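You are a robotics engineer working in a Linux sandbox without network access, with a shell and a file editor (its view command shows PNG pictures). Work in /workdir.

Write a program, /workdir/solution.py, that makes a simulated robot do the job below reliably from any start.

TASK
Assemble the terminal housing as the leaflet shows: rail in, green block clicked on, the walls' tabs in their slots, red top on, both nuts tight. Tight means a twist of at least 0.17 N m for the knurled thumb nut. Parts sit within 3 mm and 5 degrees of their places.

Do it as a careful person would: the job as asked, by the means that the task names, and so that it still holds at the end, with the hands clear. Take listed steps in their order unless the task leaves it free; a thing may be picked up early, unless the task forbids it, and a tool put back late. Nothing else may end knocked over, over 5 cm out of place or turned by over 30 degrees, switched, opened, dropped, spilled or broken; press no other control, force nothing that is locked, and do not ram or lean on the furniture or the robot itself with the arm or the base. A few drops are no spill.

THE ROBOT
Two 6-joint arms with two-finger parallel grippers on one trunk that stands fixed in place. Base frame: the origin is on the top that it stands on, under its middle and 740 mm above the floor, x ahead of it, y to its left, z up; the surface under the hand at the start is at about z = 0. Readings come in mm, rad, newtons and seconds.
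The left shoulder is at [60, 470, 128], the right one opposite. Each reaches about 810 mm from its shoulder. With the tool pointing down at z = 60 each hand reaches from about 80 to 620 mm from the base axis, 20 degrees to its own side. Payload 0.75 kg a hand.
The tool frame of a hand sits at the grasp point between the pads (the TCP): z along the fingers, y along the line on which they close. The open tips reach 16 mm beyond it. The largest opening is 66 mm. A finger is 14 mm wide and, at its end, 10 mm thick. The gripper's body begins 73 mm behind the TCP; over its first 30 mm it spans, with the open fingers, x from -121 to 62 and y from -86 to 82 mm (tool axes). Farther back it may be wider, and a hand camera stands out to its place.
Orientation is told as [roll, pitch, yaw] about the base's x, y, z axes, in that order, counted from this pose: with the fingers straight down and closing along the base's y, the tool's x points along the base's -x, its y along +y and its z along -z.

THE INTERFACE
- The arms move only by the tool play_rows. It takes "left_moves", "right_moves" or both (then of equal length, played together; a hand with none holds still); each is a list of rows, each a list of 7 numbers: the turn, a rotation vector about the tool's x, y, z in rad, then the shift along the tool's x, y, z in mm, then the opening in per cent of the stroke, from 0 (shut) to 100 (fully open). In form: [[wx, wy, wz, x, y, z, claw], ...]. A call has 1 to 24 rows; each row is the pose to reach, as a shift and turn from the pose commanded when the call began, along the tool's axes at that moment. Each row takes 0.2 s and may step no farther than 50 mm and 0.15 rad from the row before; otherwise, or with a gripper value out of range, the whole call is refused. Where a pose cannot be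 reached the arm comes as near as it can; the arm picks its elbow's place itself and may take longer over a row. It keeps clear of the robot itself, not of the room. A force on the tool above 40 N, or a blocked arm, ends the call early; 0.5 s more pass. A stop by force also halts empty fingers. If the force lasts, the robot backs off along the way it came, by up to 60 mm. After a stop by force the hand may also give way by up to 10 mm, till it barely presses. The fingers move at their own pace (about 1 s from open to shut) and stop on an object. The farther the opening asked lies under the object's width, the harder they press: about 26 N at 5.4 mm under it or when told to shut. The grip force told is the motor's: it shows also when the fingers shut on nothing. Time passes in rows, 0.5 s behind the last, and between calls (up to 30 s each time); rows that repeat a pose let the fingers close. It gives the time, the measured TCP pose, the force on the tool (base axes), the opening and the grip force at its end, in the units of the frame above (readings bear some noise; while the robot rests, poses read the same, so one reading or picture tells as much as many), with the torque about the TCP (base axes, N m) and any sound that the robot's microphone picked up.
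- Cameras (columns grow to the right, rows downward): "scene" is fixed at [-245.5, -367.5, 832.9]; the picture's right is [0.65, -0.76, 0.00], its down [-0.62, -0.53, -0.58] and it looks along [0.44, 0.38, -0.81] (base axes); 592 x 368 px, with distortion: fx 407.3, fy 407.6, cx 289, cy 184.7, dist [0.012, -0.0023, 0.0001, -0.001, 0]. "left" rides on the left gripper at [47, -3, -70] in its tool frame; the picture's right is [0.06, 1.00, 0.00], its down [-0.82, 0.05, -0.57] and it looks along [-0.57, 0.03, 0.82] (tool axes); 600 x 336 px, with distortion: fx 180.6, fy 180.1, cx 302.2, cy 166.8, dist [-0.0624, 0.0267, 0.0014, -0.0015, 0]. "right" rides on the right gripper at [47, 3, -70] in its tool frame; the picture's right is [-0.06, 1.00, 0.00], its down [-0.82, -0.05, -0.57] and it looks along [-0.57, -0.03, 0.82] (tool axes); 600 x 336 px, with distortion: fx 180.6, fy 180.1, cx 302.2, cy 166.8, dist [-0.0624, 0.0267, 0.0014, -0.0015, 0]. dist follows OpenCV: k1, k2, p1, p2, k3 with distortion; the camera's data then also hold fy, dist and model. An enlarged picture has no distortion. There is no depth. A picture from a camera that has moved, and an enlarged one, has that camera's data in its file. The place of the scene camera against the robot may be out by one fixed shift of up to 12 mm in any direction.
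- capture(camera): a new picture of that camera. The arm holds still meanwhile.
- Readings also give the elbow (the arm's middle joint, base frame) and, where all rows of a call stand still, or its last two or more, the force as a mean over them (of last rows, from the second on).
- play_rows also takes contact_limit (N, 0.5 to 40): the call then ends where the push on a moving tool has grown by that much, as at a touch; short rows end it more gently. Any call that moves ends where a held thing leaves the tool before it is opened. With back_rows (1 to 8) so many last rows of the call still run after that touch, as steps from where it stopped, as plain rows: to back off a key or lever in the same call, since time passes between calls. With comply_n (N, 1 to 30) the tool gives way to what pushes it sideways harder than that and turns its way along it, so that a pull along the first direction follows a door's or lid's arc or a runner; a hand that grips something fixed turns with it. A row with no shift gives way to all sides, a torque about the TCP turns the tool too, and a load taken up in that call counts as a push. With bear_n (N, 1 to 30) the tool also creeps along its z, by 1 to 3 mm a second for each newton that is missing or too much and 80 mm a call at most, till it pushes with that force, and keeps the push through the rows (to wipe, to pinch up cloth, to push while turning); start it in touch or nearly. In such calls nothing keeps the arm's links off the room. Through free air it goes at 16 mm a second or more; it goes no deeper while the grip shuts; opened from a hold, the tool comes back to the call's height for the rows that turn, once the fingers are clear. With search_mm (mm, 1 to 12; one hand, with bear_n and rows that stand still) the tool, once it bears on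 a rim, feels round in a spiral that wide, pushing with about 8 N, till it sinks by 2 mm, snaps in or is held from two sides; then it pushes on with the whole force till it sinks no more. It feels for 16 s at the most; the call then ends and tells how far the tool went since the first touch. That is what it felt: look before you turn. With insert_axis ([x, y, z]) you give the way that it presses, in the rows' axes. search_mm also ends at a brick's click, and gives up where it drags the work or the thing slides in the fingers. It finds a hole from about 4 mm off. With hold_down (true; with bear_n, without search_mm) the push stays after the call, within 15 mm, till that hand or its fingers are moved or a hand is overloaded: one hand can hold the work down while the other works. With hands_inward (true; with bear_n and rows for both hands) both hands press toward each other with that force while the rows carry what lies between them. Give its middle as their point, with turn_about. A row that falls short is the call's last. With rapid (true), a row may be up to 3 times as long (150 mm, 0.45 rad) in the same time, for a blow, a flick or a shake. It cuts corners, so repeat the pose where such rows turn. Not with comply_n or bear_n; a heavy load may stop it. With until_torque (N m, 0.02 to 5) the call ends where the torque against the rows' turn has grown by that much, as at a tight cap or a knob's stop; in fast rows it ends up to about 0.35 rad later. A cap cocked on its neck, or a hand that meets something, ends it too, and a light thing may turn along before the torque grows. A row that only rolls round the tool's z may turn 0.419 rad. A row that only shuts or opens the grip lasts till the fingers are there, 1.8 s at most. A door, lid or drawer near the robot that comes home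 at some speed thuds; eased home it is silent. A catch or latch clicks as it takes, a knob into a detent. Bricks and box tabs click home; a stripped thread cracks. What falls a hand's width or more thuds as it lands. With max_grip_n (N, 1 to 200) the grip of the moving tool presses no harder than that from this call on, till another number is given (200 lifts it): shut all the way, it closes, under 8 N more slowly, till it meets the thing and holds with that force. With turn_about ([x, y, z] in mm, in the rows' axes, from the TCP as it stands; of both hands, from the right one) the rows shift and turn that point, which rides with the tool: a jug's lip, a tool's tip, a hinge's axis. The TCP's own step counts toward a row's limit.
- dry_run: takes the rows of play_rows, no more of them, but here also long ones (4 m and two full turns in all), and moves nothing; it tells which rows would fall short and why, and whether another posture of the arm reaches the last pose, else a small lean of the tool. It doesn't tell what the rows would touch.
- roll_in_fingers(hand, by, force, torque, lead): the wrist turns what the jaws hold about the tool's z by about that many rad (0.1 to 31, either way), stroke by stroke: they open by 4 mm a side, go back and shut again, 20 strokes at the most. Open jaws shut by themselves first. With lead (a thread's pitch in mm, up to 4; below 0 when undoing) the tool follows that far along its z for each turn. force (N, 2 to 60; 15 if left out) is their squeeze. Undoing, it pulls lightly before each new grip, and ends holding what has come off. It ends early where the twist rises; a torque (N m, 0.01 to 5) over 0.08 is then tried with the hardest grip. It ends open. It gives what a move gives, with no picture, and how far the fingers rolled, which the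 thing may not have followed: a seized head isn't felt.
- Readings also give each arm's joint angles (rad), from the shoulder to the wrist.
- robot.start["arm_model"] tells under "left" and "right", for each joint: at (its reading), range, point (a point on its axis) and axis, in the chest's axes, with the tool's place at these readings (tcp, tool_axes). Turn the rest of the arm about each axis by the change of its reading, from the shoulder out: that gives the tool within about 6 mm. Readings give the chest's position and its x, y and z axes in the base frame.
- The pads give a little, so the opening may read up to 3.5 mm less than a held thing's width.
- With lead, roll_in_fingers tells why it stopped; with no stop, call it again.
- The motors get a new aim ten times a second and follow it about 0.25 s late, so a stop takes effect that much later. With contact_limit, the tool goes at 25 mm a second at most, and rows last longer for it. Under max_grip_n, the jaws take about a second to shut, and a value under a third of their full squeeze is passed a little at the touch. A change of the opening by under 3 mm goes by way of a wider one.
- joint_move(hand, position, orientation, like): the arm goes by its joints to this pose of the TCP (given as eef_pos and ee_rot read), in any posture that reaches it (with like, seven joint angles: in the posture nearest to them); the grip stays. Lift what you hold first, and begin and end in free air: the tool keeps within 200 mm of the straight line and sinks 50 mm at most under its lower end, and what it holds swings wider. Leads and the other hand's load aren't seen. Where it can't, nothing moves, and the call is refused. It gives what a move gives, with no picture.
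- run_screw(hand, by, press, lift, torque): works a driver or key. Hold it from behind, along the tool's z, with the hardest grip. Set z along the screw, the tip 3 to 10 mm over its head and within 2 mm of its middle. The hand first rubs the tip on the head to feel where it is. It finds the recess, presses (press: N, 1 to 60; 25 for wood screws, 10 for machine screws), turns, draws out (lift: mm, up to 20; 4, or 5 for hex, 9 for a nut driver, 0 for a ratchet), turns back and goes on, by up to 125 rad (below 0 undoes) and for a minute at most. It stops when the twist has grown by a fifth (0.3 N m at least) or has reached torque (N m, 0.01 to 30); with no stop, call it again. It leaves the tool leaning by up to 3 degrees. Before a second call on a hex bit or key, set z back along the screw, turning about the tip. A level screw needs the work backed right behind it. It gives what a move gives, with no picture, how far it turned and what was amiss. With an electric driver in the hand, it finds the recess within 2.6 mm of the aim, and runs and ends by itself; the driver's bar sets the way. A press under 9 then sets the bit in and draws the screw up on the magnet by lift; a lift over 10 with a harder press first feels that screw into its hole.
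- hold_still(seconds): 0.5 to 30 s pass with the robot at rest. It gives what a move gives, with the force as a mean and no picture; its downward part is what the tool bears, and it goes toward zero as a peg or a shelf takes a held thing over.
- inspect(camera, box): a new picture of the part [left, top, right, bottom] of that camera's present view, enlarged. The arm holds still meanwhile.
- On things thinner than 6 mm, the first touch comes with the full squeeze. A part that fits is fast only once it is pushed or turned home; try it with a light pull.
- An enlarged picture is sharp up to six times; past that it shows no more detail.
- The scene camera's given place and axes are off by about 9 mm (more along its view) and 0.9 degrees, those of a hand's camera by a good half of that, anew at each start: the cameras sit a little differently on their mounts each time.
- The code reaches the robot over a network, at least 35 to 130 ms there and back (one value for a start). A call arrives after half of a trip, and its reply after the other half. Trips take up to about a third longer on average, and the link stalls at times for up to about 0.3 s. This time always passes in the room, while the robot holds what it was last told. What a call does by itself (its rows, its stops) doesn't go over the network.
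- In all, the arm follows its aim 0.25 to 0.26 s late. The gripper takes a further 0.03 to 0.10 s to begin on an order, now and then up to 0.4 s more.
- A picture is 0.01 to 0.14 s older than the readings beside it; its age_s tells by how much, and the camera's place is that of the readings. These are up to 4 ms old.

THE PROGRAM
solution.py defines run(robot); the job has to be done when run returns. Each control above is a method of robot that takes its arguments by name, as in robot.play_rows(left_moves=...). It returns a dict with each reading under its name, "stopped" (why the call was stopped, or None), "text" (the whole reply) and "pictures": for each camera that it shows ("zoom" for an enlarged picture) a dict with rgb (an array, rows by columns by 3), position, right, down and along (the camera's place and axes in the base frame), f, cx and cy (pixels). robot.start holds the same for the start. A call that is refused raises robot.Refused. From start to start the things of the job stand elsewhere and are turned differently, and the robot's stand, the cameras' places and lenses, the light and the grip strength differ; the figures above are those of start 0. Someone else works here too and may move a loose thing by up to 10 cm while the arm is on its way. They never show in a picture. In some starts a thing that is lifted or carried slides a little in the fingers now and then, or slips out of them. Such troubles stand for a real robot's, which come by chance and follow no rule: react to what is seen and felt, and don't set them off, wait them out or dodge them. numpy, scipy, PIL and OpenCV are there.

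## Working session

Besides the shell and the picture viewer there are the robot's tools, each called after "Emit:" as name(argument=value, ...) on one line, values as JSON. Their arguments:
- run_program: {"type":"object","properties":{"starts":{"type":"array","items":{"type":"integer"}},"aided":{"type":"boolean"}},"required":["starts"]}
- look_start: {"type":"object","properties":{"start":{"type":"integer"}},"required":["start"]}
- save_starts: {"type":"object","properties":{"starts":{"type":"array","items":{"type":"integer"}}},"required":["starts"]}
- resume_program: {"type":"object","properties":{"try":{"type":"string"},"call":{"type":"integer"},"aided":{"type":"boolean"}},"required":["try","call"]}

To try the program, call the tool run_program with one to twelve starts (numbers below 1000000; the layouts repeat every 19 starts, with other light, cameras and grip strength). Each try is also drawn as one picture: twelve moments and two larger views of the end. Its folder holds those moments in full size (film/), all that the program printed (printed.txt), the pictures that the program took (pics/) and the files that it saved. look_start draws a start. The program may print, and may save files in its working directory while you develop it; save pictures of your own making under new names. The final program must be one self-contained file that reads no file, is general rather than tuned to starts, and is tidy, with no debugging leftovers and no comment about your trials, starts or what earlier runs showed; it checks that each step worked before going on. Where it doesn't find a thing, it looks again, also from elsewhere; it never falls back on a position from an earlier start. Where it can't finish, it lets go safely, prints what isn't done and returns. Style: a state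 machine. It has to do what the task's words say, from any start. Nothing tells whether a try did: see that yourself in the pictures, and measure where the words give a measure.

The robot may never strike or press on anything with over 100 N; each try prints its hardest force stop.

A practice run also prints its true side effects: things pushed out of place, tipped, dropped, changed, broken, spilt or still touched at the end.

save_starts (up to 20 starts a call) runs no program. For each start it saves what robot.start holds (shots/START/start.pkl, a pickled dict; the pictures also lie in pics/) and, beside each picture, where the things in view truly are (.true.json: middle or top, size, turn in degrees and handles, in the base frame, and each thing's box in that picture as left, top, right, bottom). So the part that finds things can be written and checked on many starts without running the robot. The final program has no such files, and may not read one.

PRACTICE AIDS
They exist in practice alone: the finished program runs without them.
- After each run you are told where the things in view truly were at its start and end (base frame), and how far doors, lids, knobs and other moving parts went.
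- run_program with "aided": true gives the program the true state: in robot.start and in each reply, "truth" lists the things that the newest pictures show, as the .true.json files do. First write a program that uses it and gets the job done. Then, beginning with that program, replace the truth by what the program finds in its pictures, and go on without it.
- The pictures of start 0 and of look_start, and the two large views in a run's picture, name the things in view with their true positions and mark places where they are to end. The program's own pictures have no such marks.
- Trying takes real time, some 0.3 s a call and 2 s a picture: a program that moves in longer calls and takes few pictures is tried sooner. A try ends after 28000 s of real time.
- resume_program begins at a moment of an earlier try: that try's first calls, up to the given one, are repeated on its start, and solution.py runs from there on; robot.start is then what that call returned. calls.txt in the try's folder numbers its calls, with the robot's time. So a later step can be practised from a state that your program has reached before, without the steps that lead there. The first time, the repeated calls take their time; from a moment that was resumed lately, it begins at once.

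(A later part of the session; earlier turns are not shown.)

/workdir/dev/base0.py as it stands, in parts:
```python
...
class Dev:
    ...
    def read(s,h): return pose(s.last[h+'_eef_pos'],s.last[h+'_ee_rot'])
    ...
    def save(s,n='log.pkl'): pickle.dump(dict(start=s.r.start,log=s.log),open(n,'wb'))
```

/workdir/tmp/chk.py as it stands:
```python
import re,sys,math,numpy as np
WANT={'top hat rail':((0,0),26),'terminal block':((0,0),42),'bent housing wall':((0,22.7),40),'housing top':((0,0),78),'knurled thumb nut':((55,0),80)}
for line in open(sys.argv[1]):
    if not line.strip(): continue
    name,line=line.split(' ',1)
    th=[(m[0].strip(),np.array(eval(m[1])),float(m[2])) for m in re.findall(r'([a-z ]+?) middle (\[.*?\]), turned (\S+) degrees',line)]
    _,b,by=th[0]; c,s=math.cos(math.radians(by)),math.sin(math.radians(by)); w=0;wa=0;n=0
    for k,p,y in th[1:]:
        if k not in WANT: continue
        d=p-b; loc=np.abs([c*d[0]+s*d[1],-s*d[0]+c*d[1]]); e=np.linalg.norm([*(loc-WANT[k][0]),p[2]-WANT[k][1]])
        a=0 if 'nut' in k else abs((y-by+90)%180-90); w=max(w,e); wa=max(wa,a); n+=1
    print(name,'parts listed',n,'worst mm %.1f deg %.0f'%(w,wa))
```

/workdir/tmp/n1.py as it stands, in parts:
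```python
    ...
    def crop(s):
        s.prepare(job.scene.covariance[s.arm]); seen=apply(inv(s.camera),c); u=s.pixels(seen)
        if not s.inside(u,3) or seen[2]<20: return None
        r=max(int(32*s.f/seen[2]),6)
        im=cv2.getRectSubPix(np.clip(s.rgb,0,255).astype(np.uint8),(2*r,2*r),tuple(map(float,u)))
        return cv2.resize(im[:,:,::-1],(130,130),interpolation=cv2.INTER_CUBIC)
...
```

Emit:
run_program(starts=[166,167,168,169,170])

```text
start 166: the program ran to its end; ended at 973 s after 598 calls; force stops 0; side effects: none; picture: runs/051_start166/film.png
truly, at the start (base frame, mm): slotted housing base middle [245.0, 28.0, 40.0], turned -85.0 degrees; top hat rail middle [405.0, -53.0, 10.0], turned 79.0 degrees; bent housing wall middle [105.0, 227.0, 32.0], turned 115.0 degrees; bent housing wall middle [390.0, 306.0, 32.0], turned -45.0 degrees; housing top middle [144.0, -203.0, 15.0], turned -75.0 degrees; terminal block middle [490.0, 165.0, 16.0], turned 68.0 degrees; knurled thumb nut middle [517.0, 57.0, 8.0], turned 36.0 degrees; knurled thumb nut middle [431.0, -207.0, 8.0], turned -18.0 degrees; housing leaflet middle [665.0, 9.0, 133.0], turned -93.0 degrees
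truly, at the end (base frame, mm): slotted housing base middle [245.0, 26.0, 40.0], turned -87.0 degrees; top hat rail middle [244.0, 27.0, 26.0], turned 93.0 degrees; bent housing wall middle [268.0, 28.0, 40.0], turned 93.0 degrees; bent housing wall middle [222.0, 25.0, 40.0], turned -87.0 degrees; housing top middle [244.0, 26.0, 78.0], turned -87.0 degrees; terminal block middle [244.0, 27.0, 42.0], turned 94.0 degrees; knurled thumb nut middle [242.0, 81.0, 80.0], turned 152.0 degrees; knurled thumb nut middle [248.0, -29.0, 80.0], turned 142.0 degrees
A nut is turned with 0.34 N m.
A nut is turned with 0.34 N m.
The housing is assembled and both nuts are tight.

start 167: the program ran to its end; ended at 977 s after 566 calls; force stops 0; side effects: none; picture: runs/051_start167/film.png
truly, at the start (base frame, mm): slotted housing base middle [237.0, 9.0, 40.0], turned 134.0 degrees; top hat rail middle [413.0, -433.0, 10.0], turned 69.0 degrees; bent housing wall middle [197.0, 270.0, 32.0], turned -22.0 degrees; bent housing wall middle [441.0, 329.0, 32.0], turned -13.0 degrees; housing top middle [175.0, -245.0, 15.0], turned -3.0 degrees; terminal block middle [314.0, -172.0, 16.0], turned 30.0 degrees; knurled thumb nut middle [371.0, 245.0, 8.0], turned -92.0 degrees; knurled thumb nut middle [471.0, 40.0, 8.0], turned 80.0 degrees; housing leaflet middle [675.0, 8.0, 133.0], turned -89.0 degrees
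truly, at the end (base frame, mm): slotted housing base middle [237.0, 8.0, 40.0], turned 133.0 degrees; top hat rail middle [237.0, 8.0, 26.0], turned 133.0 degrees; bent housing wall middle [254.0, 24.0, 40.0], turned 133.0 degrees; bent housing wall middle [220.0, -7.0, 40.0], turned -47.0 degrees; housing top middle [237.0, 8.0, 78.0], turned 133.0 degrees; terminal block middle [237.0, 8.0, 42.0], turned 133.0 degrees; knurled thumb nut middle [199.0, 48.0, 80.0], turned -34.0 degrees; knurled thumb nut middle [275.0, -32.0, 80.0], turned 84.0 degrees
A nut is turned with 0.35 N m.
A nut is turned with 0.23 N m.
The housing is assembled and both nuts are tight.

start 168: the program ran to its end; ended at 1116 s after 644 calls; force stops 0; side effects: none; picture: runs/051_start168/film.png
truly, at the start (base frame, mm): slotted housing base middle [326.0, 124.0, 40.0], turned 140.0 degrees; top hat rail middle [569.0, -254.0, 10.0], turned -152.0 degrees; bent housing wall middle [499.0, 147.0, 32.0], turned 99.0 degrees; bent housing wall middle [331.0, 337.0, 32.0], turned -78.0 degrees; housing top middle [148.0, -248.0, 15.0], turned 98.0 degrees; terminal block middle [384.0, -92.0, 16.0], turned -151.0 degrees; knurled thumb nut middle [292.0, -80.0, 8.0], turned -122.0 degrees; knurled thumb nut middle [461.0, -72.0, 8.0], turned -58.0 degrees; housing leaflet middle [660.0, 52.0, 133.0], turned -88.0 degrees
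truly, at the end (base frame, mm): slotted housing base middle [327.0, 123.0, 40.0], turned 140.0 degrees; top hat rail middle [327.0, 125.0, 26.0], turned -40.0 degrees; bent housing wall middle [341.0, 141.0, 40.0], turned 140.0 degrees; bent housing wall middle [313.0, 106.0, 40.0], turned -40.0 degrees; housing top middle [327.0, 123.0, 78.0], turned 140.0 degrees; terminal block middle [327.0, 125.0, 42.0], turned -40.0 degrees; knurled thumb nut middle [369.0, 88.0, 80.0], turned -2.0 degrees; knurled thumb nut middle [285.0, 159.0, 80.0], turned 61.0 degrees
A nut is turned with 0.30 N m.
A nut is turned with 0.34 N m.
The housing is assembled and both nuts are tight.

start 169: the program ran to its end; ended at 908 s after 502 calls; force stops 0; side effects: none; picture: runs/051_start169/film.png
truly, at the start (base frame, mm): slotted housing base middle [193.0, 2.0, 40.0], turned -88.0 degrees; top hat rail middle [230.0, -245.0, 10.0], turned 161.0 degrees; bent housing wall middle [94.0, 209.0, 32.0], turned 140.0 degrees; bent housing wall middle [301.0, 197.0, 32.0], turned -167.0 degrees; housing top middle [28.0, -189.0, 15.0], turned -171.0 degrees; terminal block middle [203.0, -126.0, 16.0], turned 179.0 degrees; knurled thumb nut middle [373.0, 126.0, 8.0], turned 102.0 degrees; knurled thumb nut middle [360.0, 67.0, 8.0], turned -171.0 degrees; housing leaflet middle [508.0, -87.0, 133.0], turned -91.0 degrees
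truly, at the end (base frame, mm): slotted housing base middle [194.0, 1.0, 40.0], turned -88.0 degrees; top hat rail middle [193.0, 0.0, 26.0], turned -89.0 degrees; bent housing wall middle [217.0, 3.0, 40.0], turned 92.0 degrees; bent housing wall middle [170.0, 1.0, 40.0], turned -89.0 degrees; housing top middle [193.0, 1.0, 78.0], turned -89.0 degrees; terminal block middle [193.0, 0.0, 42.0], turned 92.0 degrees; knurled thumb nut middle [195.0, -54.0, 80.0], turned -152.0 degrees; knurled thumb nut middle [192.0, 56.0, 80.0], turned -58.0 degrees; housing leaflet middle [508.0, -87.0, 133.0], turned -91.0 degrees
A nut is turned with 0.30 N m.
A nut is turned with 0.29 N m.
The housing is assembled and both nuts are tight.

start 170: the program ran to its end; ended at 973 s after 577 calls; force stops 0; side effects: none; picture: runs/051_start170/film.png
truly, at the start (base frame, mm): slotted housing base middle [229.0, 23.0, 40.0], turned -99.0 degrees; top hat rail middle [423.0, -336.0, 10.0], turned -157.0 degrees; bent housing wall middle [225.0, 277.0, 32.0], turned -167.0 degrees; bent housing wall middle [402.0, 137.0, 32.0], turned -9.0 degrees; housing top middle [212.0, -259.0, 15.0], turned 46.0 degrees; terminal block middle [411.0, 267.0, 16.0], turned -59.0 degrees; knurled thumb nut middle [106.0, 27.0, 8.0], turned 163.0 degrees; knurled thumb nut middle [401.0, -227.0, 8.0], turned -109.0 degrees; housing leaflet middle [614.0, 110.0, 133.0], turned -89.0 degrees
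truly, at the end (base frame, mm): slotted housing base middle [227.0, 30.0, 40.0], turned -98.0 degrees; top hat rail middle [227.0, 30.0, 26.0], turned -98.0 degrees; bent housing wall middle [250.0, 27.0, 40.0], turned 82.0 degrees; bent housing wall middle [204.0, 33.0, 40.0], turned -98.0 degrees; housing top middle [228.0, 30.0, 78.0], turned 82.0 degrees; terminal block middle [227.0, 30.0, 42.0], turned -98.0 degrees; knurled thumb nut middle [220.0, -25.0, 80.0], turned -35.0 degrees; knurled thumb nut middle [235.0, 84.0, 80.0], turned 38.0 degrees
A nut is turned with 0.32 N m.
A nut is turned with 0.32 N m.
The housing is assembled and both nuts are tight.
```

```bash
cd /workdir; python3 - <<'E'
rows={
161:"base 178,-52,40,82; wall 155,-49,40,-98; wall 200,-55,40,82; top 179,-52,78,82; block 177,-53,42,82; nut 170,-106,80,154; nut 186,3,80,110",
162:"base 232,-25,40,-74; rail 231,-25,26,-75; wall 210,-30,40,-75; wall 254,-18,40,106; top 233,-24,78,105; block 231,-25,42,-74; nut 217,28,80,-105; nut 247,-78,80,1",
163:"base 204,39,40,-86; rail 204,39,26,95; wall 181,38,40,-86; wall 226,41,40,94; top 203,39,78,-86; block 204,39,42,-86; nut 200,94,80,3; nut 208,-16,80,-12",
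164:"base 271,10,40,-78; rail 271,10,26,-77; wall 293,15,40,102; wall 248,5,40,-78; top 270,8,78,-78; block 271,10,42,102; nut 282,-44,80,159; nut 259,63,80,107",
165:"base 366,110,40,-104; rail 366,111,26,-104; wall 345,116,40,-104; wall 389,104,40,76; top 366,111,78,-104; block 366,111,42,-104; nut 380,163,80,18; nut 353,56,80,153",
166:"base 245,26,40,-87; rail 244,27,26,93; wall 268,28,40,93; wall 222,25,40,-87; top 244,26,78,-87; block 244,27,42,94; nut 242,81,80,152; nut 248,-29,80,142",
167:"base 237,8,40,133; rail 237,8,26,133; wall 254,24,40,133; wall 220,-7,40,-47; top 237,8,78,133; block 237,8,42,133; nut 199,48,80,-34; nut 275,-32,80,84",
168:"base 327,123,40,140; rail 327,125,26,-40; wall 341,141,40,140; wall 313,106,40,-40; top 327,123,78,140; block 327,125,42,-40; nut 369,88,80,-2; nut 285,159,80,61",
169:"base 194,1,40,-88; rail 193,0,26,-89; wall 217,3,40,92; wall 170,1,40,-89; top 193,1,78,-89; block 193,0,42,92; nut 195,-54,80,-152; nut 192,56,80,-58",
170:"base 227,30,40,-98; rail 227,30,26,-98; wall 250,27,40,82; wall 204,33,40,-98; top 228,30,78,82; block 227,30,42,-98; nut 220,-25,80,-35; nut 235,84,80,38"}
N=dict(base='slotted housing base',rail='top hat rail',wall='bent housing wall',top='housing top',block='terminal block',nut='knurled thumb nut')
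with open('tmp/end050.txt','w') as f:
    for k,r in rows.items():
        f.write(f'{k} '+'; '.join(f"{N[p.split()[0]]} middle [{','.join(p.split()[1].split(',')[:3])}], turned {p.split(',')[-1]} degrees" for p in r.split('; '))+'\n')
from PIL import Image
import glob,cv2,numpy as np
fs=sorted(glob.glob('/workdir/runs/05[01]_start*/film.png'))
o=Image.new('RGB',(4*480,3*300))
for k,f in enumerate(fs):
    i=Image.open(f).convert('RGB'); o.paste(i.crop((0,600,640,1000)).resize((480,300)),((k%4)*480,(k//4)*300))
sc=[]
for f in sorted(glob.glob('runs/050_start161/pics/*_zoom.png')):
    h=cv2.cvtColor(cv2.imread(f),cv2.COLOR_BGR2HSV)
    if ((h[...,0]>45)&(h[...,0]<85)&(h[...,1]>90)).sum()>1500 and ((h[...,0]>15)&(h[...,0]<32)&(h[...,1]>170)).sum()>8000: sc.append(f)
for k,f in ((10,sc[len(sc)//2]),(11,sc[-1])): o.paste(Image.open(f).convert('RGB').resize((480,300)),((k%4)*480,(k//4)*300))
o.save('/workdir/tmp/v.png')
E
python3 tmp/chk.py tmp/end050.txt; cmp solution.py old/solution_050.py && cmp solution.py runs/051_start170/solution.py && echo "solution.py is the tried version"
```

```text
161 parts listed 6 worst mm 1.4 deg 0
162 parts listed 7 worst mm 1.4 deg 1
163 parts listed 7 worst mm 1.0 deg 1
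164 parts listed 7 worst mm 2.2 deg 1
165 parts listed 7 worst mm 1.1 deg 0
166 parts listed 7 worst mm 1.4 deg 1
167 parts listed 7 worst mm 0.7 deg 0
168 parts listed 7 worst mm 2.0 deg 0
169 parts listed 7 worst mm 1.5 deg 1
170 parts listed 7 worst mm 1.0 deg 0
solution.py is the tried version
```

View /workdir/tmp/v.png

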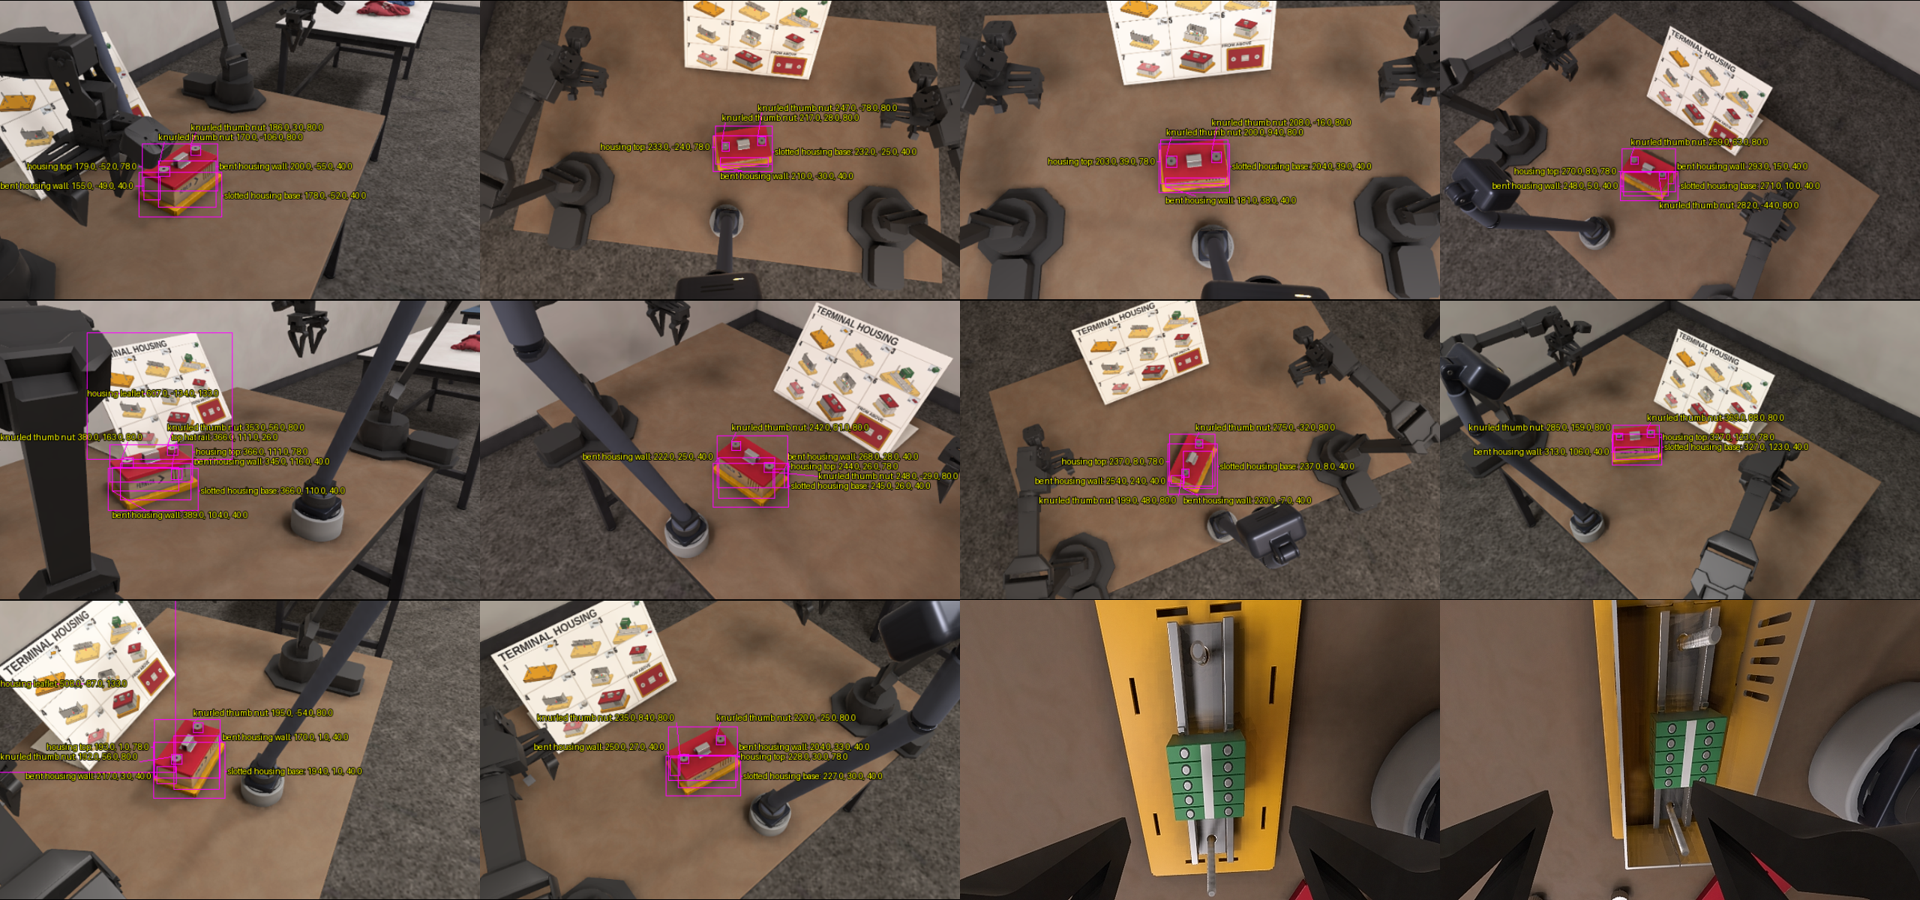

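```bash
cd /workdir && cmp solution.py old/solution_050.py && echo "identical to tried version" && python3 -c "import ast,sys; ast.parse(open('solution.py').read()); print('parses')" && wc -l solution.py && grep -nE "open\(|pickle|np\.load|imread|imwrite|truth|json" solution.py; grep -nE "^(import|from) " solution.py
```

```text
identical to tried version
parses
2471 solution.py
7:import collections
8:import enum
9:import functools
10:import itertools
11:import math
13:import cv2
14:import numpy as np
15:from scipy.spatial.transform import Rotation
```

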